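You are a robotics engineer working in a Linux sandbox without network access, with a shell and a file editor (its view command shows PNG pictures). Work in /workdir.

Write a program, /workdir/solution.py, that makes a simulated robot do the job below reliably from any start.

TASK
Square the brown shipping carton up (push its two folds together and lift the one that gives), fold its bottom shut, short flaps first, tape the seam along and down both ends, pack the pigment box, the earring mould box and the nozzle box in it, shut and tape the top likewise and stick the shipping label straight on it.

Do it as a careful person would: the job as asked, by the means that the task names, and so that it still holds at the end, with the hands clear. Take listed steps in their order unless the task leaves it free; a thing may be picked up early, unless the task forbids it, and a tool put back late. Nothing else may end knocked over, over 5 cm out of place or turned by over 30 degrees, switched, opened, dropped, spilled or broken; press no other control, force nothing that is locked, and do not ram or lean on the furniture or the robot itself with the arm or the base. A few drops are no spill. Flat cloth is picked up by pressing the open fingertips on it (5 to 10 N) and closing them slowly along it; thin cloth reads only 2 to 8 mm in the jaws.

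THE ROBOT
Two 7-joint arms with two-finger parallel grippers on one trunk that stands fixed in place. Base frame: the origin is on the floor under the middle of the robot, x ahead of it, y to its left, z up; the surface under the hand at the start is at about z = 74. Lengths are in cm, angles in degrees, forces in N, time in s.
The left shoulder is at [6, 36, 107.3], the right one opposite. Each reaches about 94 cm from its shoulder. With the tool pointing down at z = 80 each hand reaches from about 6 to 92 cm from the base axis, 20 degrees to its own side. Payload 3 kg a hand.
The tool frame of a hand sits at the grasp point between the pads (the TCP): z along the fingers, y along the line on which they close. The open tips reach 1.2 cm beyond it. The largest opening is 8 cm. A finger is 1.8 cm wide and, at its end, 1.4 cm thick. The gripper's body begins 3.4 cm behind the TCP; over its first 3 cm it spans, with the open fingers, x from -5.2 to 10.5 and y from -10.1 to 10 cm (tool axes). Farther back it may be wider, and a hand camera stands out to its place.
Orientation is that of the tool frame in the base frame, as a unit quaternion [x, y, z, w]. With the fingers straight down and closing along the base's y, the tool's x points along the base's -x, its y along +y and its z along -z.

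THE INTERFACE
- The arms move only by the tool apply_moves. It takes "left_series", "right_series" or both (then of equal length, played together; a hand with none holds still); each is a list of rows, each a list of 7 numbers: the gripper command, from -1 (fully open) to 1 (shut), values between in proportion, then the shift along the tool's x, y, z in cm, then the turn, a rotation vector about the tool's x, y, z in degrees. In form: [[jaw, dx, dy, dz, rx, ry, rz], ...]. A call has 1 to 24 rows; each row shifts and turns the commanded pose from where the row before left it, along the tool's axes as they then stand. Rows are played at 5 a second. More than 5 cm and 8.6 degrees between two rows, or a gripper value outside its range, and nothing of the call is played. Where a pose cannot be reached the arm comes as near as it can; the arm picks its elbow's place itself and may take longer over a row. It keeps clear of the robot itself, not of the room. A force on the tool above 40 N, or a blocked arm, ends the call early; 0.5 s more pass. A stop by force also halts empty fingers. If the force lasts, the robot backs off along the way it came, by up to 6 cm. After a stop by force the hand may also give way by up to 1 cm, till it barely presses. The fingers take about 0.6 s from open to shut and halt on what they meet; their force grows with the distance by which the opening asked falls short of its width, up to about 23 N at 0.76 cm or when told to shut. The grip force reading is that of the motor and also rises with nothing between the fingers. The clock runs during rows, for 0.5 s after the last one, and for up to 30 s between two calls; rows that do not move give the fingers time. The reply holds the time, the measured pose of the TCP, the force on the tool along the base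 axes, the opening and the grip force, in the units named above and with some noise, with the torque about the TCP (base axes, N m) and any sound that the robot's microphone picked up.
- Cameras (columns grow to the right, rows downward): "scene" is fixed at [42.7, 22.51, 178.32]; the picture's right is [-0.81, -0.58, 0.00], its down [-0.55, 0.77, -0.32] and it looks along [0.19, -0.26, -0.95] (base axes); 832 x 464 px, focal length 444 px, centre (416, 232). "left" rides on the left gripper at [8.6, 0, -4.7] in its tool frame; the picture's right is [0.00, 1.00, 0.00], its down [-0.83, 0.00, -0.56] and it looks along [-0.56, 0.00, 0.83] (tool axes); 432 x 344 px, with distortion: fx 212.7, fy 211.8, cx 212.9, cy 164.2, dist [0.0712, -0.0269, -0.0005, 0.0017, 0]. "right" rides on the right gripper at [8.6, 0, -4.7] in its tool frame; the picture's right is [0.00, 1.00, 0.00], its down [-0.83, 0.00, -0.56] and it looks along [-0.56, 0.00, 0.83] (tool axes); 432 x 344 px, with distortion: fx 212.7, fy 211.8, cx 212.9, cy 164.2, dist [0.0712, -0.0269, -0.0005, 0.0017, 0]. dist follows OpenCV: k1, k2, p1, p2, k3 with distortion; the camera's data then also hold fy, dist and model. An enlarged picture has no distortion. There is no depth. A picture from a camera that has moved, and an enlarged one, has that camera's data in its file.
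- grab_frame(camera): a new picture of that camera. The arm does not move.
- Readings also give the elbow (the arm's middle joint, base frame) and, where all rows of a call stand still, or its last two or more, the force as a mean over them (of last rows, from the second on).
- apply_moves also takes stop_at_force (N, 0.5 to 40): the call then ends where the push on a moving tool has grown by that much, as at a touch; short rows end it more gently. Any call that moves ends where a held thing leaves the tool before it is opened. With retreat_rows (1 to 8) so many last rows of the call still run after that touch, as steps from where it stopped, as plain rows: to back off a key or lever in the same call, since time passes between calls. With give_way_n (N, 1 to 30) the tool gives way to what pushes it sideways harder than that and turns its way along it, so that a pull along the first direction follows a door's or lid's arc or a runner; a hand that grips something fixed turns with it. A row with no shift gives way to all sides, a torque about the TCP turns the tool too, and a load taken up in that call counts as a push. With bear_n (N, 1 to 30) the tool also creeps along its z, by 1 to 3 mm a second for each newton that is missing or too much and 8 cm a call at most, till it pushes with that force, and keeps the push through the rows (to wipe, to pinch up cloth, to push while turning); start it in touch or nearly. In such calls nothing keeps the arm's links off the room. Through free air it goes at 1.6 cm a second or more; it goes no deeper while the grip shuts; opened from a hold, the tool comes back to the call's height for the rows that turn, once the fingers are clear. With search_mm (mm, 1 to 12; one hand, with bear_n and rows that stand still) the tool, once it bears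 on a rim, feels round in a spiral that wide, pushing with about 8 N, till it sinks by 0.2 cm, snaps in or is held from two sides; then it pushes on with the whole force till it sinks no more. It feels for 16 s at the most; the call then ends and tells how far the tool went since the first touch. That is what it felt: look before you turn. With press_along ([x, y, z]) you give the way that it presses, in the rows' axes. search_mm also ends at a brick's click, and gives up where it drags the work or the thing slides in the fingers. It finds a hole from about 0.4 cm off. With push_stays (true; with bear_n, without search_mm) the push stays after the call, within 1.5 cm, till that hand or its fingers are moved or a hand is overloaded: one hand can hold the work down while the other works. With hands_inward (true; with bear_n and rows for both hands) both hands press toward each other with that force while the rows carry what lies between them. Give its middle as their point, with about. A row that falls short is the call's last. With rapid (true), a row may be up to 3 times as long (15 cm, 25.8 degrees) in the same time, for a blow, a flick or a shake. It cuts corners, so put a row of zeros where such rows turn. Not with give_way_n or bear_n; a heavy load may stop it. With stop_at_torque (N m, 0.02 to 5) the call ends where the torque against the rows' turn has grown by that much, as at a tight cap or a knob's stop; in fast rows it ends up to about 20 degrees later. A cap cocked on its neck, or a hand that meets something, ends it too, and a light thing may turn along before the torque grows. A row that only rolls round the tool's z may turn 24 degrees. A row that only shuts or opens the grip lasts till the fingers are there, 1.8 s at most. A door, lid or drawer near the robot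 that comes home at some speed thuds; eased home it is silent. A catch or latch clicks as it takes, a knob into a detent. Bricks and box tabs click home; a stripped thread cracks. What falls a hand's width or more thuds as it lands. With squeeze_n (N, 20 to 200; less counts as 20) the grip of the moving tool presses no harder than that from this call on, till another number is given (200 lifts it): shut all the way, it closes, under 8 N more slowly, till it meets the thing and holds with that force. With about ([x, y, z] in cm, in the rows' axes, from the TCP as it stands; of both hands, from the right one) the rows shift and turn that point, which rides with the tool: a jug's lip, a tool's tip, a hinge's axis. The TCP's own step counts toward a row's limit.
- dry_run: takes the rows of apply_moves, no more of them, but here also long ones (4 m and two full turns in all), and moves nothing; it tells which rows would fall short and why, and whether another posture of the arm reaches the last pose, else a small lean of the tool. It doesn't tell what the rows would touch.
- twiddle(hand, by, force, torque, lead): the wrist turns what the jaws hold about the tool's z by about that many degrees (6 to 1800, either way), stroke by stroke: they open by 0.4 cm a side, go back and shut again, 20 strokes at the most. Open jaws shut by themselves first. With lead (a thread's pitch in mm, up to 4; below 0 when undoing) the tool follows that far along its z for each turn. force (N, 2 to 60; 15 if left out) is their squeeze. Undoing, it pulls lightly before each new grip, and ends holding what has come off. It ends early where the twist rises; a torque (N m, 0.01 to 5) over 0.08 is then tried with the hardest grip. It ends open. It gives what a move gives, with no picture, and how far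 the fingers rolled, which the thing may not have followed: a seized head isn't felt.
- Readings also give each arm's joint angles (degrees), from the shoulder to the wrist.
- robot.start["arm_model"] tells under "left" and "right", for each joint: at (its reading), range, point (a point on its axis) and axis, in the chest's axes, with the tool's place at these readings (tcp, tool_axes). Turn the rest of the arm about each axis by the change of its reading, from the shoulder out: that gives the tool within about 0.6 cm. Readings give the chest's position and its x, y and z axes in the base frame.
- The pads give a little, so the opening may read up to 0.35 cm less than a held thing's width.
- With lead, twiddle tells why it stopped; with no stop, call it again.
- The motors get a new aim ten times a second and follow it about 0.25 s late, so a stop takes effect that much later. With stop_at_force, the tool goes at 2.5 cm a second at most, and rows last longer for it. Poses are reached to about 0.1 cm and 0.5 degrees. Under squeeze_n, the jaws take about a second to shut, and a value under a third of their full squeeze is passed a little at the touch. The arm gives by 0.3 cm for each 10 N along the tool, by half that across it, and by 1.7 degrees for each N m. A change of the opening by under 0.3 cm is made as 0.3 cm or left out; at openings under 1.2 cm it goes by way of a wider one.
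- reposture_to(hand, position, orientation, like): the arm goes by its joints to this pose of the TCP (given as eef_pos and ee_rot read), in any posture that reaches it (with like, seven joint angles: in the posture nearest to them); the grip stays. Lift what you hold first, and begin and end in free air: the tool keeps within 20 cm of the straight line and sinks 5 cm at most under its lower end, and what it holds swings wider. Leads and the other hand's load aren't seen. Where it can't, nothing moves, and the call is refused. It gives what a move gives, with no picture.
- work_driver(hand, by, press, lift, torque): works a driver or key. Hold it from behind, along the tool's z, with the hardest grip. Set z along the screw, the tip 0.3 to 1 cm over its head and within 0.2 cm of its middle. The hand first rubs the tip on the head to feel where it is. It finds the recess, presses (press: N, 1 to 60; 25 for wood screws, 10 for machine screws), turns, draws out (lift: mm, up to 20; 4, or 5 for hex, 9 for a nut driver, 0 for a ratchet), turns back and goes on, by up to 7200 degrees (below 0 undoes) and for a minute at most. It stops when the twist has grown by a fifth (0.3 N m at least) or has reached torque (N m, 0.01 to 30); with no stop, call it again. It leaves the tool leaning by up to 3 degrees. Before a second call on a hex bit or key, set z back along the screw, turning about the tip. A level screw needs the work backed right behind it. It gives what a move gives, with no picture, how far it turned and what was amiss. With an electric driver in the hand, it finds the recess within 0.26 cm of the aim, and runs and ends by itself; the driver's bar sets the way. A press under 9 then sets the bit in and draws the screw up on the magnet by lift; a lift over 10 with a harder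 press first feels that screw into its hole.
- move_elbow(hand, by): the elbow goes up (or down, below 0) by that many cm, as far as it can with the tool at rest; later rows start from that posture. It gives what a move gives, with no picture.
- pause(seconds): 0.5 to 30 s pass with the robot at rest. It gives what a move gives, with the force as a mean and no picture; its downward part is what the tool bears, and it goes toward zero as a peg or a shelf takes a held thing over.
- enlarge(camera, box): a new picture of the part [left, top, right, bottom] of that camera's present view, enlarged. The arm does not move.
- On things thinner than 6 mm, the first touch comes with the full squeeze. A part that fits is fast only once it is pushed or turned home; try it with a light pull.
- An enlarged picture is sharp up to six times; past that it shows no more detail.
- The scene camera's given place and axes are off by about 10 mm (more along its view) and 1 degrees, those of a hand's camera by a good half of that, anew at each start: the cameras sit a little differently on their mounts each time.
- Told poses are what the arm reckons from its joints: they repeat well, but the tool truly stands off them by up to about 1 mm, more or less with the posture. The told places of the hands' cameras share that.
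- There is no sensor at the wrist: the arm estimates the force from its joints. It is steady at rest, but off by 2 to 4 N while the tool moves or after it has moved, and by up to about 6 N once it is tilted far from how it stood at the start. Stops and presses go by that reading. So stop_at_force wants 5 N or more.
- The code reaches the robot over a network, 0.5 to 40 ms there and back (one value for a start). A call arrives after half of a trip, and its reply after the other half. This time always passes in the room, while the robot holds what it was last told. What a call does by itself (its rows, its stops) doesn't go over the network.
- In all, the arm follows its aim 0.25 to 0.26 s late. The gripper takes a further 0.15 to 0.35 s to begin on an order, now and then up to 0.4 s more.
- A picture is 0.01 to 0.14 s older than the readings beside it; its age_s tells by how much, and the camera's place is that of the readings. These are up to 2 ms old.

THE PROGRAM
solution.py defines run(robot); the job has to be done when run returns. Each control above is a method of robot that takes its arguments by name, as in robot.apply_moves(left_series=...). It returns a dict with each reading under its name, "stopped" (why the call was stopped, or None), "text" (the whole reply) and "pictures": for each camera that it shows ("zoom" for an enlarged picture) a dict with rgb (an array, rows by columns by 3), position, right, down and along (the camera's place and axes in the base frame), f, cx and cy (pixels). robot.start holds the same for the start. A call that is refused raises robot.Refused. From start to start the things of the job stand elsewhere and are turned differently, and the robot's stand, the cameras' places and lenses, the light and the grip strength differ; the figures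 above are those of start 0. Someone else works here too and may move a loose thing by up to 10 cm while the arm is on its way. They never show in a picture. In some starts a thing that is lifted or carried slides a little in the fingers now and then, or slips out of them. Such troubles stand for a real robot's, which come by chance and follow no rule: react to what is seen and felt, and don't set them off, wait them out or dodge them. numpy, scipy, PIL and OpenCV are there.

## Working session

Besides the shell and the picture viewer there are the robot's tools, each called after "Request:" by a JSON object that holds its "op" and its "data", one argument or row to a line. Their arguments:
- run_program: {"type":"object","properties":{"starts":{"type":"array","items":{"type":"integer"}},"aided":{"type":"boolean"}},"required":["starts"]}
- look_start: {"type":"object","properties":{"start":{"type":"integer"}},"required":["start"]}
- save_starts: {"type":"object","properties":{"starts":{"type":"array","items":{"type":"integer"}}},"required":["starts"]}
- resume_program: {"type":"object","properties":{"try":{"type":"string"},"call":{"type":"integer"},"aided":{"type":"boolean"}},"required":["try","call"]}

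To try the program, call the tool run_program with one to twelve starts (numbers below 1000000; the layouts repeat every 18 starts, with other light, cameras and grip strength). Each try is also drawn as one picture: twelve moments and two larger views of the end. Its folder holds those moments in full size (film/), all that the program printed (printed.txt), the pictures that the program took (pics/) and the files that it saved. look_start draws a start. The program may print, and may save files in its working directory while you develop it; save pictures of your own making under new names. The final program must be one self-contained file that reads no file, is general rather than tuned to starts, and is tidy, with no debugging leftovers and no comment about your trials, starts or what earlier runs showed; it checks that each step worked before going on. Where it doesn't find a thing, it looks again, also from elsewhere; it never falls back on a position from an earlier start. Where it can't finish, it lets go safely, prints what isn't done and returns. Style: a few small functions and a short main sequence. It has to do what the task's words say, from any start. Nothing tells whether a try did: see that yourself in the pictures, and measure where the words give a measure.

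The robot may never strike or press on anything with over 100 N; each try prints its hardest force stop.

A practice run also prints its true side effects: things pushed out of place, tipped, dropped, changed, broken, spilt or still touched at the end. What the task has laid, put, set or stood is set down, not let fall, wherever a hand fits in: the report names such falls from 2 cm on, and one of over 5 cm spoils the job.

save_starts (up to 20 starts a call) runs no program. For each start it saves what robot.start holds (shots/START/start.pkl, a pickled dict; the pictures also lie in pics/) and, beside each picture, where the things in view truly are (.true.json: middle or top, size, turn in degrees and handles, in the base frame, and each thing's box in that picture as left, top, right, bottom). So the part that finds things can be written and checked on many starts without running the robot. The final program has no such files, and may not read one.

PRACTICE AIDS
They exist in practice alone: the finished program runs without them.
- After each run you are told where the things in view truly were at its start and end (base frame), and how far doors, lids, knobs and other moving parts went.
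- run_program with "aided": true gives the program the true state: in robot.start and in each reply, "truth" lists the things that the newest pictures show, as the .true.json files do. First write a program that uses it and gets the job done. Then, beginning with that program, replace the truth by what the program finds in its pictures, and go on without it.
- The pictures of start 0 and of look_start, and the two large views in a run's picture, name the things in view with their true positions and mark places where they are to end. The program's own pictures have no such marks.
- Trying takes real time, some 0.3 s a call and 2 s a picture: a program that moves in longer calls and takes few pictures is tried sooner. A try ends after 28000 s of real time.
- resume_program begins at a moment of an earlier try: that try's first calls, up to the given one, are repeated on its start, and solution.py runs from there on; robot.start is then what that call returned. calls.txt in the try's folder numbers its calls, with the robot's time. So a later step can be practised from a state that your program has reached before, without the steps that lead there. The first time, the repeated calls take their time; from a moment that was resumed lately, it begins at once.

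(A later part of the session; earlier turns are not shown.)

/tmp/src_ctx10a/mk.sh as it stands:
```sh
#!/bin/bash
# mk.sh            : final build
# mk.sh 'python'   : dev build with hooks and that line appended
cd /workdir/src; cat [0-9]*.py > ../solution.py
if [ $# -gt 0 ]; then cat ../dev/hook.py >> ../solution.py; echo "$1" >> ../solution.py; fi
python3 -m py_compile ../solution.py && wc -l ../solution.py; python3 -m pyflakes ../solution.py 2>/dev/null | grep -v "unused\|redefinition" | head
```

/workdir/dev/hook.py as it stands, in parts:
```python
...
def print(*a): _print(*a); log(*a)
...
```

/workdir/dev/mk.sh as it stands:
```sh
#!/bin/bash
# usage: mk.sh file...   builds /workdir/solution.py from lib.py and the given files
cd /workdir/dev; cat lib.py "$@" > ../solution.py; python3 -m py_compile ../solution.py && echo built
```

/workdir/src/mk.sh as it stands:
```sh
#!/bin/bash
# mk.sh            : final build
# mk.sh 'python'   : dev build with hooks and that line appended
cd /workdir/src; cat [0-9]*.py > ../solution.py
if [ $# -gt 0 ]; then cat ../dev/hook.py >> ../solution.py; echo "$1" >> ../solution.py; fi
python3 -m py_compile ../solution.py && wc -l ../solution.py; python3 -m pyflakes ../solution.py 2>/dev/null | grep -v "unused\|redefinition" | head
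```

```bash
cd /workdir && python3 dev/sum.py 133_
```

```text
##### 133_start401
== 0 find the things call 0 t 0
  L1 tape gu q0.86 [72 11 -6] err
== 8 tape the bottom call 166 t 260
   . 218 lay_gun_down:1142  heard: thud stopped in row 19 (right hand): the held thing left the tool
== 9 put the tape gun aside call 225 t 366
  L28 tape gu q0.70 [74 11 -6] err [ 0.46 10.37  8.8 ]
  L29 tape gu q0.63 [74 11 -6] err [ 0.46 10.37  8.8 ]
  L30 tape gu q0.65 [74 11 -6] err [ 0.46 10.37  8.8 ]
   . 240 travel:286  stopped in row 23 (right hand): the force on the tool passed its limit at 48 N 
Trying to put the tape gun aside: a move was stopped: stopped in row 23 (right hand): the force on the tool passed its limit at 48 N 
  L35 tape gu q0.49 [ 73   1 -16] err [ 0.12 -0.09 -0.94]
  L36 tape gu q0.57 [ 73   1 -15] err [ 0.2  -0.05  0.15]
   . 265 travel:286  stopped in row 23 (right hand): the force on the tool passed its limit at 63 N 
Trying to put the tape gun aside: a move was stopped: stopped in row 23 (right hand): the force on the tool passed its limit at 63 N 
  L40 tape gu q0.50 [ 73   1 -15] err [ 0.2  -0.05  0.15]
  L41 tape gu q0.59 [ 73   1 -15] err [ 0.18 -0.09  0.04]
   . 290 travel:286  stopped in row 23 (right hand): the force on the tool passed its limit at 51 N 
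Trying to put the tape gun aside: a move was stopped: stopped in row 23 (right hand): the force on the tool passed its limit at 51 N 
  L45 tape gu q0.51 [ 73   1 -15] err [ 0.18 -0.09  0.04]
  L46 tape gu q0.59 [ 73   1 -15] err [ 0.21 -0.08  0.01]
   . 315 travel:286  stopped in row 23 (right hand): the force on the tool passed its limit at 55 N 
Trying to put the tape gun aside: a move was stopped: stopped in row 23 (right hand): the force on the tool passed its limit at 55 N 
  L50 tape gu q0.47 [ 73   1 -15] err [ 0.21 -0.08  0.01]
   . 340 travel:286  stopped in row 23 (right hand): the force on the tool passed its limit at 76 N 
Trying to put the tape gun aside: a move was stopped: stopped in row 23 (right hand): the force on the tool passed its limit at 76 N 
== 14 pack the nozzle box call 434 t 773
   . 460 reach_for:1293 r[-1  0  9]
== 24 put the tape gun back call 679 t 1194
FINISHED 683
carton 0:[60,-16,-75] 1:[64,-28,-77] 2:[60,-19,90] 3:[60,-17,18] 14:[60,-28,15] 15:[60,-17,16] 21:[60,-17,10]
##### 133_start407
== 8 tape the bottom call 166 t 265
Trying to tape the bottom: the tape did not take
   . 239 tape_seam:1227  stopped in row 6 (right hand): the held thing left the tool
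Trying to tape the bottom: a move was stopped: stopped in row 6 (right hand): the held thing left the tool
   . 260 rise:281  stopped in row 4 (right hand): the held thing left the tool
Trying to tape the bottom: a move was stopped: stopped in row 4 (right hand): the held thing left the tool
  L38 grip q0.76 roller [-17.62  -3.28   5.63] true [-17.41  -3.33   6.15]
   . 321 lay_gun_down:1142  heard: thud stopped in row 20 (right hand): the held thing left the tool
== 9 put the tape gun aside call 329 t 527
  L42 tape gu q0.61 [61 16  9] err [  5.15   4.52 -21.11]
  L43 tape gu q0.73 [61 16  9] err [  5.55   4.92 -20.11]
  L44 tape gu q0.54 [61 16  9] err [  5.75   5.22 -19.11]
  L45 tape gu q0.45 [61 16  9] err [  5.75   5.22 -19.11]
Trying to put the tape gun aside: the tape gun is not to be seen
  L47 tape gu q0.66 [61 16  9] err [  6.35   5.82 -18.11]
  L48 tape gu q0.73 [ 53   9 117] err [-1.8  -0.71 -0.47]
   . 363 draw_gun_clear:1084  right hand (row 15: the arm is stretched; short by 0.5 cm and 0.0 degrees)
   . 364 draw_gun_clear:1084  right hand (row 1: the arm is stretched; short by 1.3 cm and 0.0 degrees)
Trying to put the tape gun aside: a hand could not get where it had to
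  L50 tape gu q0.64 [ 53   9 117] err [-5.   -3.41  2.53]
  L51 tape gu q0.44 [ 53   9 117] err [-4.5  -3.11  3.53]
  L52 tape gu q0.51 [ 53   9 117] err [-4.3  -2.81  3.53]
  L53 tape gu q0.29 [ 53   9 117] err [-4.3  -2.81  3.53]
Trying to put the tape gun aside: the tape gun is not to be seen
  L55 tape gu q0.53 [ 53   9 117] err [-3.9  -2.31  4.53]
  L56 tape gu q0.46 [ 53   9 117] err [-3.2  -1.91  5.53]
  L57 tape gu q0.44 [ 53   9 117] err [-3.1  -1.71  5.53]
  L58 tape gu q0.31 [ 53   9 117] err [-3.1  -1.71  5.53]
Trying to put the tape gun aside: the tape gun is not to be seen
  L60 tape gu q0.71 [ 53   9 117] err [-2.5  -1.21  6.53]
  L61 tape gu q0.49 [ 53   9 117] err [-2.3  -1.01  7.53]
  L62 tape gu q0.42 [ 53   9 117] err [-1.9  -0.71  7.53]
  L63 tape gu q0.44 [ 53   9 117] err [-1.9  -0.71  7.53]
Trying to put the tape gun aside: the tape gun is not to be seen
== 10 turn it over call 432 t 755
   . 439 flip:834 l[ 3 -3 22]
   . 440 flip:835 l[-5 12 22] r[ 5 -7 -2]
   . 444 flip:839 l[-9  9 35] r[ 9 -8 -1]
   . 445 flip:840 l[ 0 -8 30]
== 14 pack the nozzle box call 538 t 916
  L78 nozzle  q0.40 [ 79  -3 -30] err [ -9.54  14.13 -40.79]
  L79 nozzle  q0.00 [ 79  -3 -30] err [ -9.54  14.13 -40.79]
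  L80 nozzle  q0.88 [ 89 -18 -73] err [ 0.4  -0.25  6.38]
Trying to pack the nozzle box: the nozzle box was out of sight
== 19 tape the top call 684 t 1166
  L100 tape gu q0.68 [ 53   9 117] err [-0.9  -1.11 10.53]
  L101 tape gu q0.68 [ 53   9 117] err [-0.9  -1.11 10.53]
  L102 tape gu q0.49 [ 53   9 117] err [-0.9  -1.11 10.53]
  L103 tape gu q0.50 [ 53   9 117] err [-0.9  -1.11 10.53]
Trying to tape the top: the tape gun is not to be seen
  L105 tape gu q0.65 [ 53   9 117] err [-0.9  -1.11 10.53]
  L106 tape gu q0.56 [ 53   9 117] err [-0.9  -1.11 10.53]
  L107 tape gu q0.49 [ 53   9 117] err [-0.9  -1.11 10.53]
  L108 tape gu q0.50 [ 52  10 106] err [-1.8  -0.55  0.12]
  L109 tape gu q0.70 [ 52  10 106] err [-1.81 -0.17 -0.21]
== 24 put the tape gun back call 867 t 1522
FINISHED 871
carton 0:[59,-10,-98] 1:[56,-23,-98] 2:[54,-24,89] 3:[59,-16,18] 8:[59,-16,22] 12:[53,-23,18] 14:[53,-38,7] 15:[56,-22,16] 19:[56,-22,23] 21:[56,-22,18]
##### 133_start410
== 21 take the label call 506 t 843
   . 513 grip:277  stopped in row 2 (left hand): the force on the tool passed its limit at 40 N 
Trying to take the label: a move was stopped: stopped in row 2 (left hand): the force on the tool passed its limit at 40 N 
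== 24 put the tape gun back call 558 t 925
FINISHED 562
carton 0:[63,-21,-107] 1:[61,-27,-107] 2:[60,-24,90] 3:[58,-18,18] 14:[58,-33,14] 15:[58,-20,17]
```

```bash
cd /workdir && grep -v roller runs/133_start401/log.txt | sed -n '/== 8/,/== 10/p' | cut -c1-220 | head -60; sed -n '/^21[0-9] \|^22[0-9] \|^23[0-9] \|^24[0-5] /p' runs/133_start401/joints.txt
```

```text
== 8 tape the bottom call 166 t 260
  L22 tape gu q1.00 [74 11 -7] err [0.18 0.14 0.18] 
  L23 tape gu q0.92 [74 11 -6] err [-0.04  0.07  0.8 ] 
   . 177 rise:281 r[ 1 -1 -6]
   . 179 reposture:292 r[ 1 -2 -6]
   . 180 reposture:292 r[ 1 -2 -6]
   . 181 reposture:292 r[ 2 -3 -7]
  L25 carton q0.87 [ 60 -17  17  90  50  77  49  80] err [-0.15 -0.06 -1.26] BBF=50 FBF=50
  L26 carton q0.85 [ 60 -17  16  90  74  90  86  90] err [ 0.04 -0.11 -0.08] 
   . 200 lay_tape:1203  heard: rip, rip, rip
   . 212 lay_tape:1215  heard: snap
   . 215 rise:281 r[ 1 -2 -7]
   . 216 travel:286 r[ 0 -2 -5]
   . 217 reposture:292 r[ 0 -3 -6]
   . 218 lay_gun_down:1142  heard: thud stopped in row 19 (right hand): the held thing left the tool; the commanded pose is now the measured one
  L27 carton q0.89 [ 60 -16  17  89  84  84  85  89] err [-0.03  0.03 -0.3 ] 
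== 9 put the tape gun aside call 225 t 366
  L28 tape gu q0.70 [74 11 -6] err [ 0.46 10.37  8.8 ] 
  L29 tape gu q0.63 [74 11 -6] err [ 0.46 10.37  8.8 ] 
  L30 tape gu q0.65 [74 11 -6] err [ 0.46 10.37  8.8 ] 
  L31 tape gu q0.61 [ 73   1 -16] err [ 0.12 -0.09 -0.94] 
   . 240 travel:286  stopped in row 23 (right hand): the force on the tool passed its limit at 48 N (the readings are from after the stop); the commanded pose is now the measured one
Trying to put the tape gun aside: a move was stopped: stopped in row 23 (right hand): the force on the tool passed its limit at 48 N (the readings are from after the stop); the commanded pose is now the measured one
  L32 carton q0.91 [ 60 -16  16  89  84  84  82  89] err [-0.12  0.01 -0.98] 
  L33 tape gu q0.70 [ 73   1 -16] err [ 0.12 -0.09 -0.94] 
  L34 tape gu q0.63 [ 73   1 -16] err [ 0.12 -0.09 -0.94] 
  L35 tape gu q0.49 [ 73   1 -16] err [ 0.12 -0.09 -0.94] 
  L36 tape gu q0.57 [ 73   1 -15] err [ 0.2  -0.05  0.15] 
   . 265 travel:286  stopped in row 23 (right hand): the force on the tool passed its limit at 63 N (the readings are from after the stop); the commanded pose is now the measured one
Trying to put the tape gun aside: a move was stopped: stopped in row 23 (right hand): the force on the tool passed its limit at 63 N (the readings are from after the stop); the commanded pose is now the measured one
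  L37 carton q0.93 [ 59 -17  16  89  84  84  82  89] err [-0.04  0.08 -0.29] 
  L38 tape gu q0.69 [ 73   1 -15] err [ 0.2  -0.05  0.15] 
  L39 tape gu q0.66 [ 73   1 -15] err [ 0.2  -0.05  0.15] 
  L40 tape gu q0.50 [ 73   1 -15] err [ 0.2  -0.05  0.15] 
  L41 tape gu q0.59 [ 73   1 -15] err [ 0.18 -0.09  0.04] 
   . 290 travel:286  stopped in row 23 (right hand): the force on the tool passed its limit at 51 N (the readings are from after the stop); the commanded pose is now the measured one
Trying to put the tape gun aside: a move was stopped: stopped in row 23 (right hand): the force on the tool passed its limit at 51 N (the readings are from after the stop); the commanded pose is now the measured one
  L42 carton q0.93 [ 59 -17  16  89  83  84  82  89] err [-0.04 -0.01 -0.2 ] 
  L43 tape gu q0.69 [ 73   1 -15] err [ 0.18 -0.09  0.04] 
  L44 tape gu q0.66 [ 73   1 -15] err [ 0.18 -0.09  0.04] 
  L45 tape gu q0.51 [ 73   1 -15] err [ 0.18 -0.09  0.04] 
  L46 tape gu q0.59 [ 73   1 -15] err [ 0.21 -0.08  0.01] 
   . 315 travel:286  stopped in row 23 (right hand): the force on the tool passed its limit at 55 N (the readings are from after the stop); the commanded pose is now the measured one
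Trying to put the tape gun aside: a move was stopped: stopped in row 23 (right hand): the force on the tool passed its limit at 55 N (the readings are from after the stop); the commanded pose is now the measured one
  L47 carton q0.94 [ 59 -17  16  89  83  83  81  89] err [-0.1   0.02 -0.39] 
  L48 tape gu q0.71 [ 73   1 -15] err [ 0.21 -0.08  0.01] 
  L49 tape gu q0.70 [ 73   1 -15] err [ 0.21 -0.08  0.01] 
  L50 tape gu q0.47 [ 73   1 -15] err [ 0.21 -0.08  0.01] 
  L51 tape gu q0.60 [ 73   1 -15] err [ 0.22 -0.05  0.12] 
   . 340 travel:286  stopped in row 23 (right hand): the force on the tool passed its limit at 76 N (the readings are from after the stop); the commanded pose is now the measured one
Trying to put the tape gun aside: a move was stopped: stopped in row 23 (right hand): the force on the tool passed its limit at 76 N (the readings are from after the stop); the commanded pose is now the measured one
== 10 turn it over call 344 t 639
210 lay_tape:1215 13 31 29 111 11 16 -48 | -113 74 91 166 5 39 29 |
211 lay_tape:1215 13 31 29 111 11 16 -48 | -111 73 93 164 7 39 34 |
212 lay_tape:1215 13 31 29 111 11 16 -48 | -109 71 95 162 8 40 38 |
213 lay_tape:1217 13 31 29 111 11 16 -48 | -116 71 108 162 13 49 55 |
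214 lay_gun_down:1140 13 31 29 111 11 16 -48 | -116 74 119 157 17 53 65 |
215 rise:281 10 17 32 107 13 33 -44 | -116 74 119 157 17 53 65 |
216 travel:286 -23 -54 5 161 5 72 -21 | -116 74 119 157 17 53 65 |
217 reposture:292 -19 -53 1 161 1 72 -18 | -116 74 119 157 17 53 65 |
218 lay_gun_down:1142 -19 -53 1 161 1 72 -18 | 12 54 37 75 -53 53 70 |
219 rise:281 -19 -53 1 161 1 72 -18 | 11 44 43 66 -45 70 62 |
220 travel:286 12 -12 18 125 13 56 -40 | -38 -26 25 134 25 69 -89 |
221 reposture:292 12 -12 18 125 13 56 -40 | -38 -26 25 134 25 69 -89 |
222 reposture:292 12 -12 18 125 13 56 -40 | 12 -26 -19 136 4 64 -72 |
226 travel:286 -15 -54 -1 161 -1 72 -15 | -18 -46 -12 157 -9 69 -23 |
227 reposture:292 -18 -53 1 161 1 72 -18 | -18 -46 -12 157 -9 69 -23 |
228 reposture:292 -18 -53 1 161 1 72 -18 | -31 -46 0 157 0 68 -31 |
230 travel:286 -18 -53 1 161 1 72 -18 | 14 47 24 61 -20 76 -48 |
232 rise:281 -18 -53 1 161 1 72 -18 | 15 44 25 54 -18 84 -49 |
233 travel:286 -18 -53 1 161 1 72 -18 | -31 -46 0 157 0 68 -31 |
234 reposture:292 -18 -53 1 161 1 72 -18 | -31 -45 0 157 0 68 -31 |
235 travel:286 2 22 12 97 -7 61 -52 | -31 -45 0 157 0 68 -31 |
237 rise:281 2 19 13 92 -6 69 -53 | -31 -45 0 157 0 68 -31 |
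238 travel:286 -18 -54 1 162 1 71 -17 | -31 -45 0 157 0 68 -31 |
239 reposture:292 -18 -53 1 161 1 71 -17 | -31 -45 0 157 0 68 -31 |
240 travel:286 -18 -54 1 161 1 72 -17 | 7 41 15 90 12 37 -65 |
241 back_off:1484 -18 -54 1 159 0 75 -17 | 6 38 16 92 13 37 -66 |
242 rise:281 -18 -54 1 159 0 75 -17 | 5 28 16 85 12 54 -61 |
243 travel:286 -18 -54 1 159 0 75 -17 | -28 -45 -4 158 -2 67 -30 |
244 reposture:292 -18 -54 1 159 0 75 -17 | -31 -46 0 157 0 68 -31 |
245 travel:286 13 -12 17 125 13 56 -40 | -2 -24 -5 135 11 65 -77 |
```

```bash
cd /workdir && cat src/10_geometry.py
```

```text
"""Squares up, folds, tapes, packs and labels a shipping carton with two arms.

Lengths are in cm and angles in degrees. The scene camera tells roughly where things are; the
hand cameras, calibrated on the flat carton, measure them by fitting models to their outlines.
"""
import contextlib
import itertools
import re
from collections import namedtuple

import cv2
import numpy as np
from scipy.spatial import cKDTree
from scipy.spatial.transform import Rotation

X, Y, Z = np.eye(3)
TABLE = 74.0
HANDS = ('left', 'right')
CAMERAS = (*HANDS, 'scene')
SIDE = {'left': 1, 'right': -1}
SHOULDER = {'left': np.array([6, 36, 107.3]), 'right': np.array([6, -36, 107.3])}
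CAMERA = np.array([8.6, 0, -4.7])       # in the tool frame, as are the next two
TIP = np.array([0, 0, 1.2])
TIP_EDGE = np.array([-0.9, 0, 1.2])
REACH = (22.5, 71.2)                    # least and most, from the shoulder to the wrist
SAFE = TABLE + 33                       # hands travel at this height
TRUNK = 27                              # what is seen nearer than this x belongs to the robot
TRIES = 6

LONG, SHORT, FLAP, CARD = 20.0, 14.0, 7.1, 0.36
HALF_WALL = 5.05                        # of a long wall; the short ones are one card lower at each end
FLAT = 2                                # the skew of the flat carton
FLAPS = {'skew': 3, 'right': 4, 'far': 5, 'left': 6, 'near': 7}     # where these angles stand in the carton's place
UPRIGHT = [0, 0, 0, 130, 0, 50, -45]    # joints, elbow up and tool down
CLAMPING = {'left': [30, 40, 0, 110, 120, 60], 'right': [0, 45, 0, 100, 70, 95]}    # joints, hands facing each other
TAPING = [-50, 45, 65, 90, 0, 75, 65]   # joints, the right elbow out of the left arm's way
TIPPING = (245, 335)                    # the hands' roll before and after they tip the carton up
HANDLE = np.array([-4.2, -1.77, 2.9])   # where the tape gun is gripped, in its own frame
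ROLLER = np.array([14.15, -5.05, 2.9])
DEEPEST = 7.0                           # a hand's TCP gets no nearer than this to the table inside the carton
LABEL = (9.5, 6)
BOXES = {'pigment box': ('yellow', (9, 4.5, 3.5)), 'earring mould box': ('teal', (8.5, 4.8, 3)),
         'nozzle box': ('red', (7, 4, 2.8))}

Pose = namedtuple('Pose', 'at axes gap')


class Trouble(Exception):
    """A step did not go as planned."""


def require(condition, complaint):
    if not condition:
        raise Trouble(complaint)


# ---------------------------------------------------------------------------------- geometry

def sin(angle):
    return np.sin(np.radians(angle))


def cos(angle):
    return np.cos(np.radians(angle))


def unit(vector):
    return vector / max(np.linalg.norm(vector), 1e-9)


def heading(angle):
    return np.array([cos(angle), sin(angle), 0])


def bearing(vector):
    return np.degrees(np.arctan2(vector[1], vector[0]))


def turned(vector):
    """The rotation matrix of a rotation vector."""
    return Rotation.from_rotvec(vector, degrees=True).as_matrix()


def turn_of(matrix):
    return Rotation.from_matrix(matrix).as_rotvec(degrees=True)


def frame(z, x):
    z = unit(z)
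    x = unit(x - z * (x @ z))
    return np.column_stack([x, np.cross(z, x), z])


def leaning(side, angle=0):
    """Tool axes pointing down, with the camera on the given side and the wrist leaning that way."""
    return frame(-cos(angle) * Z - sin(angle) * side, side)


def touching(point, axes, gap, tip=TIP):
    return Pose(point - axes @ tip, axes, gap)


def shifted(pose, by):
    return pose._replace(at=pose.at + by)


def block(low, high, origin=np.zeros(3), axes=np.eye(3)):
    return origin + np.array(list(itertools.product(*zip(low, high)))) @ np.array(axes)


def disc(x, y, radius, low, high):
    return np.array([[x, y, z] + radius * heading(a) for z in (low, high) for a in range(0, 360, 15)])


def wrist_of(pose):
    return pose.at - 20.7 * pose.axes[:, 2]


def arm_spheres(hand, pose):
    """Centres and radii of spheres round the hand and forearm, and the wrist's distance from the shoulder."""
    parts = [(0, side * (pose.gap / 2 + 0.7), z, 1.0) for side in (1, -1) for z in (0.3, -1, -2.3)]
    parts += [(0, y, z, 2.5) for y in (-7.8, -4, 0, 4, 7.8) for z in (-5.8, -8.5)]
    parts += [(9, 0, -6.9, 2.5), (5, 0, -9, 2), (-4, 0, -6.4, 2.2)] + [(0, 0, z, 5.2) for z in (-14, -19, -24)]
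    parts = np.array(parts)
    wrist = wrist_of(pose) + 8.8 * frame(pose.axes[:, 2], SHOULDER[hand] - wrist_of(pose))[:, 0]
    stretch = np.linalg.norm(SHOULDER[hand] - wrist)
    up, _, back = frame(SHOULDER[hand] - wrist, Z).T
    bend = np.arccos(min(1, (stretch ** 2 + 39.3 ** 2 - 32.7 ** 2) / (2 * 39.3 * stretch)))
    forearm = wrist + np.outer([0, 7, 14, 21, 28], np.cos(bend) * back + np.sin(bend) * up)
    bulge = forearm[:2] + 8 * SIDE[hand] * unit(np.cross(back, pose.axes[:, 2]))
    return np.vstack([pose.at + parts[:, :3] @ pose.axes.T, bulge, forearm]), np.r_[parts[:, 3], 5, 4, [6] * 5], stretch


def spare_reach(hand, pose):
    stretch = arm_spheres(hand, pose)[2]
    return min(stretch - REACH[0], REACH[1] - stretch)


def drawn_in(hand, pose):
    """The pose, nearer to the shoulder if the arm would be stretched there."""
    return shifted(pose, unit(SHOULDER[hand] - wrist_of(pose)) * max(0, arm_spheres(hand, pose)[2] + 1.5 - REACH[1]))


def above(hand, pose, up):
    return drawn_in(hand, shifted(pose, up * Z))


def raised(hand, pose):
    return above(hand, pose, max(0, SAFE - pose.at[2]))


def flat(pose):
    return pose.axes[2, 2] > -0.6


def left_bend(pose):
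    """By what angle the left tool points to the left of its arm; a flat tool can't lie in line with the arm."""
    return (bearing(pose.axes[:, 2]) - bearing(wrist_of(pose) - SHOULDER['left']) + 180) % 360 - 180


def attitude(hand, pose):
    """The tool's lean (a rotation vector's x and y), its heading, and how far that is from the wrist's dead zone."""
    lean = unit(np.cross(-Z, pose.axes[:, 2])) * np.degrees(np.arccos(min(1, -pose.axes[2, 2])))
    dead = bearing(wrist_of(pose) - SHOULDER[hand]) - 45 * SIDE[hand]
    twist = (bearing(turned(-lean) @ pose.axes[:, 0]) - dead) % 360
    return lean + Z * (dead + twist), min(twist, 360 - twist)


def point_cloud(solids):
    return cKDTree(np.vstack([np.linspace(a, b, 13) for solid in solids
                              for a, b in itertools.combinations(solid[::max(1, len(solid) // 16)], 2)]))


def margin(cloud, **poses):
    """The least room that these poses (hand=list) leave to the cloud and to the limit of the arm's reach."""
    least = np.inf
    for hand in poses:
        for pose in poses[hand]:
            centres, radii, _ = arm_spheres(hand, pose)
            least = min(least, spare_reach(hand, pose), np.min(cloud.query(centres)[0] - radii))
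    return least


def access(cloud, hand, pose):
    """The least room that the hand has on its way down to the pose, that of its wrist to turn included."""
    way = [pose, *(above(hand, pose, up) for up in (4, 8, 16))]
    return min(margin(cloud, **{hand: way}), (attitude(hand, pose)[1] - 25) / 5)


def choose(options, room, enough=1.0):
    """The first option that has enough room, or else the roomiest."""
    return max(options, key=lambda option: min(room(option), enough))
```

```bash
cd /workdir && cat src/30_vision.py
```

```text
# ------------------------------------------------------------------------------------ vision

HUES = {'card': (32, 11, 0.24), 'yellow': (48, 11, 0.4), 'teal': (185, 28, 0.3),   # hue, its range, least saturation
        'red': (4, 14, 0.42), 'red or amber': (17, 27, 0.55)}


def grey_of(pixels, guess):
    """The colour of the lighter grey things, such as the table."""
    for evenness in (0.8, 0.85):
        grey = pixels[(pixels / guess).min(1) > evenness * (pixels / guess).max(1)]
        guess = np.percentile(grey, 75, axis=0) if len(grey) > 500 else guess
    return guess


class View:
    """A picture without distortion or colour cast, its camera, and the part that the robot hides."""

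    def __init__(self, picture, error, white, spheres):
        self.raw = np.array(picture['position']), np.column_stack([picture[key] for key in ('right', 'down', 'along')])
        self.focal = np.array([picture['f'], picture.get('fy', picture['f'])])
        self.middle = np.array([picture['cx'], picture['cy']])
        self.error, self.tints = error, {}
        lens = np.array([[self.focal[0], 0, self.middle[0]], [0, self.focal[1], self.middle[1]], [0, 0, 1]])
        image = np.dstack([picture['rgb'] / 255, np.ones(picture['rgb'].shape[:2])]).astype(np.float32)
        image = cv2.undistort(image, lens, np.array(picture.get('dist', np.zeros(5)), float))
        rgb, self.known = image[..., :3], image[..., 3] > 0.99
        rows, columns = np.indices(self.known.shape)
        rays = np.dstack([(np.dstack([columns, rows]) - self.middle) / self.focal, np.ones(rows.shape)])
        rays /= np.linalg.norm(rays, axis=2, keepdims=True)
        for centre, radius in zip(self.local(spheres[0]), spheres[1] + 0.4):
            if np.linalg.norm(centre) > radius + 3:
                self.known &= rays @ centre < np.sqrt(centre @ centre - radius ** 2)
        self.white = grey_of(rgb[self.known & (rgb.min(2) > 0.25) & (rgb.max(2) < 0.98)], white)
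        self.rgb = (rgb / self.white).astype(np.float32)

    def eye(self, error=None):
        """The camera's place and axes, given the error of its mount (a shift and a turn)."""
        error = self.error if error is None else error
        return self.raw[0] + self.raw[1] @ error[:3], self.raw[1] @ turned(error[3:])

    def local(self, points, error=None):
        place, axes = self.eye(error)
        return (points - place) @ axes

    def project(self, points, error=None):
        local = self.local(points, error)
        return local[..., :2] / np.maximum(local[..., 2:], 1) * self.focal + self.middle

    def hide(self, solids, above):
        """Leave out what the parts of these solids over that height cover."""
        covered = np.zeros(self.known.shape, np.uint8)
        for solid in solids:
            if solid[:, 2].max() > above:
                corners = self.project(np.maximum(solid, [-np.inf, -np.inf, above]))
                cv2.fillConvexPoly(covered, cv2.convexHull(np.int32(corners)), 1)
        self.known &= cv2.dilate(covered, np.ones((5, 5))) == 0

    def sample(self, colour, pixels):
        """How far each of these pixels has the colour (one of the hues, or white), or NaN where that can't be seen."""
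        if colour not in self.tints:
            hue, saturation, value = np.moveaxis(cv2.cvtColor(self.rgb, cv2.COLOR_RGB2HSV), 2, 0)
            if colour in HUES:
                middle, span, least = HUES[colour]
                tint = np.clip((saturation * value / (value + 0.05) - least) / 0.16 + 0.5, 0, 1)
                tint *= np.clip((span - abs((hue - middle + 180) % 360 - 180)) / 5, 0, 1)
            else:
                light = value * np.clip(3 - saturation / 0.12, 0, 1)
                tint = 3 * cv2.morphologyEx(light, cv2.MORPH_CLOSE, np.ones((9, 9)))
            self.tints[colour] = np.where(self.known, tint, np.nan).astype(np.float32)
        return cv2.remap(self.tints[colour], pixels.astype(np.float32), None, cv2.INTER_LINEAR,
                         borderMode=cv2.BORDER_CONSTANT, borderValue=np.nan)

    def shows(self, colour, points):
        return self.sample(colour, self.project(points.reshape(1, -1, 3)))


class Thing:
    """A model made of convex parts. Its place is x, y and yaw, followed by the angles of its joints.

    The other ways in which it may come to lie are given as a colour and a model each. The rest are parts
    of another colour, which only count as obstacles.
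    """

    def __init__(self, name, colour, parts, place=(58, 0, 0), other_ways=(), rest=()):
        self.name, self.colour, self.parts, self.place, self.rest = name, colour, parts, np.array(place, float), rest
        self.ways = [(colour, parts), *other_ways] if other_ways else []

    @property
    def at(self):
        return np.array([*self.place[:2], TABLE])

    @property
    def axes(self):
        return turned(self.place[2] * Z).T

    def solids(self, place=None):
        x, y, yaw, *joints = self.place if place is None else place
        axes = turned(yaw * Z).T
        return [part @ axes + [x, y, TABLE] for part in self.parts(*joints)]

    def bulk(self):
        return self.solids() + [self.at + part @ self.axes for part in self.rest]


def outline(shapes):
    """Points on the outline of a union of convex shapes, as weights of their corners, and the normals there."""
    corners, hulls, weights, normals, first = np.vstack(shapes), [], [], [], 0
    for shape in shapes:
        hull = first + cv2.convexHull(shape.astype(np.float32), returnPoints=False)[:, 0]
        first += len(shape)
        sides = corners[np.roll(hull, -1)] - corners[hull]
        outward = np.array([unit(side[::-1] * [1, -1]) for side in sides])
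        hulls.append((outward, np.sum(outward * corners[hull], 1)))
        for a, b, side, normal in zip(hull, np.roll(hull, -1), sides, outward):
            count = min(int(np.linalg.norm(side) / 4 + 0.5), 60)
            parts = np.zeros((count, len(corners)))
            parts[:, b] = (np.arange(count) + 0.5) / max(count, 1)
            parts[:, a] = 1 - parts[:, b]
            weights.append(parts)
            normals.append(np.tile(normal, (count, 1)))
    weights, normals = np.vstack(weights), np.vstack(normals)
    beyond = [weights @ corners + away * normals for away in (0.5, 3)]
    free = np.all([np.max(points @ outward.T - limits, 1) > 0 for outward, limits in hulls for points in beyond], 0)
    return weights[free], normals[free]


def edge_offsets(view, colour, points, normals, reach):
    """How far along each normal the colour ends (NaN where it doesn't), and which points can be seen at all."""
    steps = np.arange(-reach - 2, reach + 3)
    profile = view.sample(colour, points[:, None] + steps[:, None] * normals[:, None])
    drop = np.nan_to_num(profile[:, :-4] + profile[:, 1:-3] - profile[:, 3:-1] - profile[:, 4:]) / 2
    best = np.argmax(np.where(drop > 0.5, drop - 0.4 * abs(steps[2:-2]) / reach, -1), 1)
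    around = np.take_along_axis(profile, best[:, None] + np.arange(5), 1)
    level = (around - around[:, 4:]) / np.maximum(around[:, :1] - around[:, 4:], 0.3)
    offsets = steps[best] + np.clip(level, 0, 1).sum(1) - 0.5
    found = np.take_along_axis(drop, best[:, None], 1)[:, 0] > 0.5
    return np.where(found, offsets, np.nan), np.isfinite(profile[:, reach:reach + 5]).all(1)


def fit(views, colour, shapes, start, spread):
    """Adjust parameters until shapes(parameters, view) has the outline seen; gives them and the part that fits."""
    values, spread = np.array(start, float), np.array(spread, float)
    for reach in (18, 14, 10, 7, 4, 3, 3):
        slopes, misses = [np.zeros((0, len(values)))], [np.zeros(0)]
        for view in views:
            drawn = shapes(values, view)
            corners, (weights, normals) = np.vstack(drawn), outline(drawn)
            if len(weights):
                offsets, visible = edge_offsets(view, colour, weights @ corners, normals, reach)
                moves = [np.vstack(shapes(values + nudge, view)) - corners for nudge in np.diag(spread / 100)]
                slopes.append(100 * np.transpose([np.sum(weights @ move * normals, 1) for move in moves])[visible])
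                misses.append(offsets[visible])
        slopes, misses = np.vstack(slopes), np.concatenate(misses)
        quality = np.sum(abs(misses) < 1.5) / max(len(misses), 25)
        slopes, misses = slopes[np.isfinite(misses)], misses[np.isfinite(misses)]
        change = np.zeros(len(values))
        for scale in np.geomspace(reach, max(0.8, reach / 5), 6):
            weighted = slopes.T / (1 + ((misses - slopes @ change) / scale) ** 2) ** 2
            change = np.linalg.solve(weighted @ slopes + 4 * np.eye(len(values)),
                                     weighted @ misses - 4 * (values - start) / spread)
        values = values + change * spread
    return values, quality


def search(thing, views, guess, within, turns):
    """Places near the guess where the thing's outline frames its colour, the best first."""
    cell, level = 0.5, np.mean(np.vstack(thing.solids())[:, 2])
    half = int((within + 30) / cell)
    steps = cell * np.stack(np.meshgrid(*[np.arange(-half, half + 1)] * 2), -1)
    plane = np.dstack([steps + guess[:2], np.full(steps.shape[:2], level)])
    seen = [np.nan_to_num(view.sample(thing.colour, view.project(plane)), nan=0.2) for view in views]
    pictured = np.any([np.all(abs(view.project(plane) - view.middle) < view.middle - 20, 2) for view in views], 0)
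    allowed = pictured & (np.linalg.norm(steps, axis=2) <= within) & (plane[..., 0] > TRUNK)
    places, scores = guess + np.outer(turns, np.eye(len(guess))[2]), np.zeros((len(turns), *allowed.shape))
    for (place, score), (view, image) in itertools.product(zip(places, scores), zip(views, seen)):
        eye, inside = view.eye()[0], np.zeros((141, 141), np.uint8)
        for solid in thing.solids(place):
            shadow = eye + (solid - eye) * (eye[2] - level) / np.maximum(eye[2] - solid[:, 2:], 1)
            cv2.fillConvexPoly(inside, cv2.convexHull(np.int32((shadow[:, :2] - guess[:2]) / cell + 70.5)), 1)
        ring = cv2.dilate(inside, np.ones((9, 9))) - inside
        score += allowed * cv2.filter2D(image, -1, inside / inside.sum() - ring / max(ring.sum(), 1))
    while scores.max() > 0:
        turn, row, column = np.unravel_index(scores.argmax(), scores.shape)
        yield np.r_[guess[:2] + steps[row, column], places[turn, 2:]]
        scores *= np.linalg.norm(steps - steps[row, column], axis=2) > 10


def best_fit(thing, views, expected=None, within=13, turns=range(-42, 43, 7)):
    """The thing's place, near where it was or is expected, and the part of its outline that fits there."""
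    def shapes(place, view):
        return [view.project(solid) for solid in thing.solids(place)]

    def fit_from(start):
        return fit(views, thing.colour, shapes, start, [3, 3, 10] + [15] * (len(start) - 3))

    def candidates(start, first, last):
        for rough in itertools.islice(search(thing, views, start, within, turns), first, last):
            yield next(search(thing, views, rough, 4, (-4, 0, 4)), rough)
    starts = [thing.place] if expected is None else [expected, thing.place]
    starts += [found for start in starts for found in candidates(start, 0, 1)]
    place, quality = max(map(fit_from, starts), key=lambda pair: pair[1])
    other_flaps = (np.r_[place[:flap], angle, place[flap + 1:]]
                   for flap in range(4, len(place)) for angle in (-55, 0, 55))
    others = itertools.chain(candidates(thing.place, 1, 1 + within // 15), other_flaps)
    while quality < 0.75 and (start := next(others, None)) is not None:
        other = fit_from(start)
        place, quality = other if other[1] > quality + 0.03 else (place, quality)
    return place, quality


def locate(thing, views, least=0.5, **limits):
    """Measure the thing anew, which may have come to lie another way; tells whether enough of its outline fits."""
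    before = thing.colour, thing.parts
    fits = {before: best_fit(thing, views, **limits)}
    if fits[before][1] < 0.7:
        fits.update({way: best_fit(Thing('', *way, thing.place), views, **limits) for way in thing.ways})
    best = max(fits, key=lambda way: fits[way][1] + 0.1 * (way == before))
    if fits[best][1] > least:
        (thing.colour, thing.parts), thing.place = best, fits[best][0]
    return fits[best][1] > least


def mount_errors(carton, views):
    """The error of each camera's mount, from views (camera: list) of the flat carton."""
    first = {view: 3 + 6 * number for number, camera in enumerate(views) for view in views[camera]}

    def shapes(values, view):
        solids = carton.solids([*values[:3], *carton.place[3:]])
        return [view.project(solid, values[first[view]:][:6]) for solid in solids]
    values, quality = fit(first, 'card', shapes, np.r_[carton.place[:3], np.zeros(18)], [3, 3, 5] + [1] * 12 + [2] * 6)
    require(quality > 0.85, 'the views of the flat carton disagree')
    carton.place[:3] = values[:3]
    return dict(zip(views, values[3:].reshape(3, 6)))


# -------------------------------------------------------------------------------- the things

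def tube(skew, flaps, other_end):
    """The carton's panels about its middle. Flaps (right, far, left, near) stand at 0 and are shut at 90."""
    ends = np.array([[-1, -1], [1, -1], [1, 1], [-1, 1]]) @ np.array([LONG / 2 * X, SHORT / 2 * heading(skew)])
    panels = []
    for start, end, flap, half in zip(ends, np.roll(ends, -1, 0), flaps, [HALF_WALL, HALF_WALL - CARD] * 2):
        width, along = np.linalg.norm(end - start), unit(end - start)
        out = np.cross(along, Z)
        panels.append(block((0, 0, -half), (width, CARD, half), start, (along, out, Z)))
        for up, angle in ((Z, flap), (-Z, other_end)):
            axes = along, cos(angle) * up - sin(angle) * out, sin(angle) * up + cos(angle) * out
            hinge = start + CARD / 2 * out + half * up
            panels.append(block((0.3, 0, -CARD / 2), (width - 0.3, FLAP, CARD / 2), hinge, axes))
    return panels


def lying_carton(skew):
    """About the middle of the wall that it lies on, with x toward the fold that lifts."""
    middle = [SHORT / 2 * cos(skew), 0, CARD + SHORT / 2 * sin(skew)]
    return [panel @ np.array([X, Z, -Y]) + middle for panel in tube(skew, [0] * 4, 0)]


def carton_on_flaps(skew, *flaps):
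    return [panel + (HALF_WALL + 7.05) * Z for panel in tube(skew, flaps, 0)]


def carton_on_bottom(skew, *flaps):
    return [panel + (HALF_WALL + CARD / 2) * Z for panel in tube(skew, flaps, 90)]


def gun_handle(front):
    section = [(y * wide, z * high) for wide, high in ((1.05, 1.05), (0.65, 1.45)) for y in (1, -1) for z in (1, -1)]
    return np.array([[x, HANDLE[1] + y, HANDLE[2] + z] for x in (-15.15, front) for y, z in section])


def tape_gun():
    """The red handle and hub of the gun, lying on its side with its nose along x."""
    return [gun_handle(-2.2), disc(3.7, 0.88, 3.65, 5.3, 5.5)]


def fallen_gun(roll, pitch, height):
    """The colour and model of the handle and the tape roll of a gun that has fallen over, about the handle's line."""
    reel, axes = disc(3.7, 0.88, 5.4, 0.5, 5.3), turned(pitch * Y) @ turned(roll * X)
    parts = [gun_handle(-4.3), reel[reel[:, 1] > 1.5]] if roll > 90 else [gun_handle(-2.2), reel]
    return 'red or amber', lambda: [(part - HANDLE * (Y + Z)) @ axes.T + height * Z for part in parts]


UPSIDE_DOWN = fallen_gun(183, -4.5, 2.6)
ON_EDGE = [fallen_gun(90, -7, 2.85), fallen_gun(-90, -21, 6.5), fallen_gun(-90, 50, 10)]
GUN_HEAD = [disc(3.7, 0.9, 5.4, 0, 5.6), block((8, -6.4, 0), (15.4, -1, 5.8))]
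FEEDER_TOP = [block((-0.8, side, 7.3), (9.25, 0, 7.5)) for side in (5.9, -5.9)]     # from the label's middle


def cuboid(length, width, top, bottom=0):
    return lambda: [block((-length / 2, -width / 2, bottom), (length / 2, width / 2, top))]
```

```bash
cd /workdir && python3 -c "
import cv2,numpy as np
a=cv2.imread('runs/133_start401/L031.jpg'); print(a.shape); cv2.imwrite('/tmp/a.png',a)
a=[cv2.imread('runs/133_start407/L%03d.jpg'%n) for n in (45,53,103)]; cv2.imwrite('/tmp/b.png',np.vstack(a))
"; cat runs/133_start401/state09.json; echo; cat runs/133_start401/state10.json; grep -n "^240\b" -A3 runs/133_start401/calls.txt | cut -c1-300; cat dev/peek.py dev/from.sh dev/xrun.sh
```

```text
(344, 1296, 3)
{"label": null, "whites": {"scene": [0.5607843399047852, 0.5882353186607361, 0.5764706134796143], "left": [0.5020833611488342, 0.5242695212364197, 0.5237065553665161], "right": [0.583992063999176, 0.5985026359558105, 0.5919117331504822]}, "errors": {"left": [-0.274, -0.044, -0.001, -0.685, 0.132, -0.196], "right": [-0.027, 0.388, 1.271, -0.366, 0.637, 0.316], "scene": [0.631, -0.224, -1.389, 0.703, -0.21, 1.335]}, "first": [62.97, -22.75, 74.0], "model": "carton_on_flaps", "home": [73.664487142551, 10.97311344884721, -6.1987019730953605], "places": {"carton": [59.97, -16.24, 16.7, 88.82, 84.44, 84.4, 85.1, 89.0], "tape gun": [73.66, 10.97, -6.2], "label": [68.53, 28.44, 12.97], "pigment box": [81.29, -18.59, 81.86], "earring mould box": [82.55, -32.08, -84.62], "nozzle box": [86.26, -8.74, -22.83]}, "call": 225}
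{"label": null, "whites": {"scene": [0.5607843399047852, 0.5882353186607361, 0.5764706134796143], "left": [0.5020833611488342, 0.5242695212364197, 0.5237065553665161], "right": [0.583992063999176, 0.5985026359558105, 0.5919117331504822]}, "errors": {"left": [-0.274, -0.044, -0.001, -0.685, 0.132, -0.196], "right": [-0.027, 0.388, 1.271, -0.366, 0.637, 0.316], "scene": [0.631, -0.224, -1.389, 0.703, -0.21, 1.335]}, "first": [62.97, -22.75, 74.0], "model": "carton_on_flaps", "home": [73.664487142551, 10.97311344884721, -6.1987019730953605], "places": {"carton": [58.88, -16.68, 15.61, 88.64, 82.92, 83.28, 80.79, 89.0], "tape gun": [73.42, 0.55, -14.88], "label": [68.53, 28.44, 12.97], "pigment box": [81.29, -18.59, 81.86], "earring mould box": [82.55, -32.08, -84.62], "nozzle box": [86.26, -8.74, -22.83]}, "call": 344}240:240 410.1 s apply_moves
241-241 411.0 s apply_moves
242-242 412.3 s apply_moves
243-243 416.4 s apply_moves
import numpy as np, cv2
def run(robot):
    print('\n'.join(l for l in robot.start['text'].split('\n') if not l.startswith(('left', 'chest'))))
    r = [robot.grab_frame(camera=c) for c in ('right', 'scene')]
    print([t for t in r[1].get('truth', []) if 'gun' in t['name']])
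    a, b = [x['pictures'][c]['rgb'][..., ::-1] for x, c in zip(r, ('right', 'scene'))]
    cv2.imwrite('seq.jpg', np.hstack([np.pad(a, ((0, 120), (0, 0), (0, 0))), b]))
#!/bin/bash
# from.sh RUN STEP [extra python]: dev build that resumes at that step
f=$(ls -d /workdir/runs/$1* | head -1)/state$(printf %02d $2).json
/workdir/src/mk.sh "TRIES=4; DEV.update(first=$2, state=$(sed s/null/None/g $f)); $3"; echo "resume $(basename $(dirname $f)) call $(python3 -c "import json;print(json.load(open('$f'))['call'])")"
#!/bin/bash
# xrun.sh RUN STEP file.py : dev build whose run() loads that state and calls experiment(bench)
f=$(ls -d /workdir/runs/$1* | head -1)/state$(printf %02d $2).json
/workdir/src/mk.sh "TRIES=4; DEV.update(first=$2, state=$(sed s/null/None/g $f))
$(cat $3)
def run(robot):
    bench = DEV['bench'] = Bench(Spy(robot)); load(bench, DEV['state']); experiment(bench)"
```

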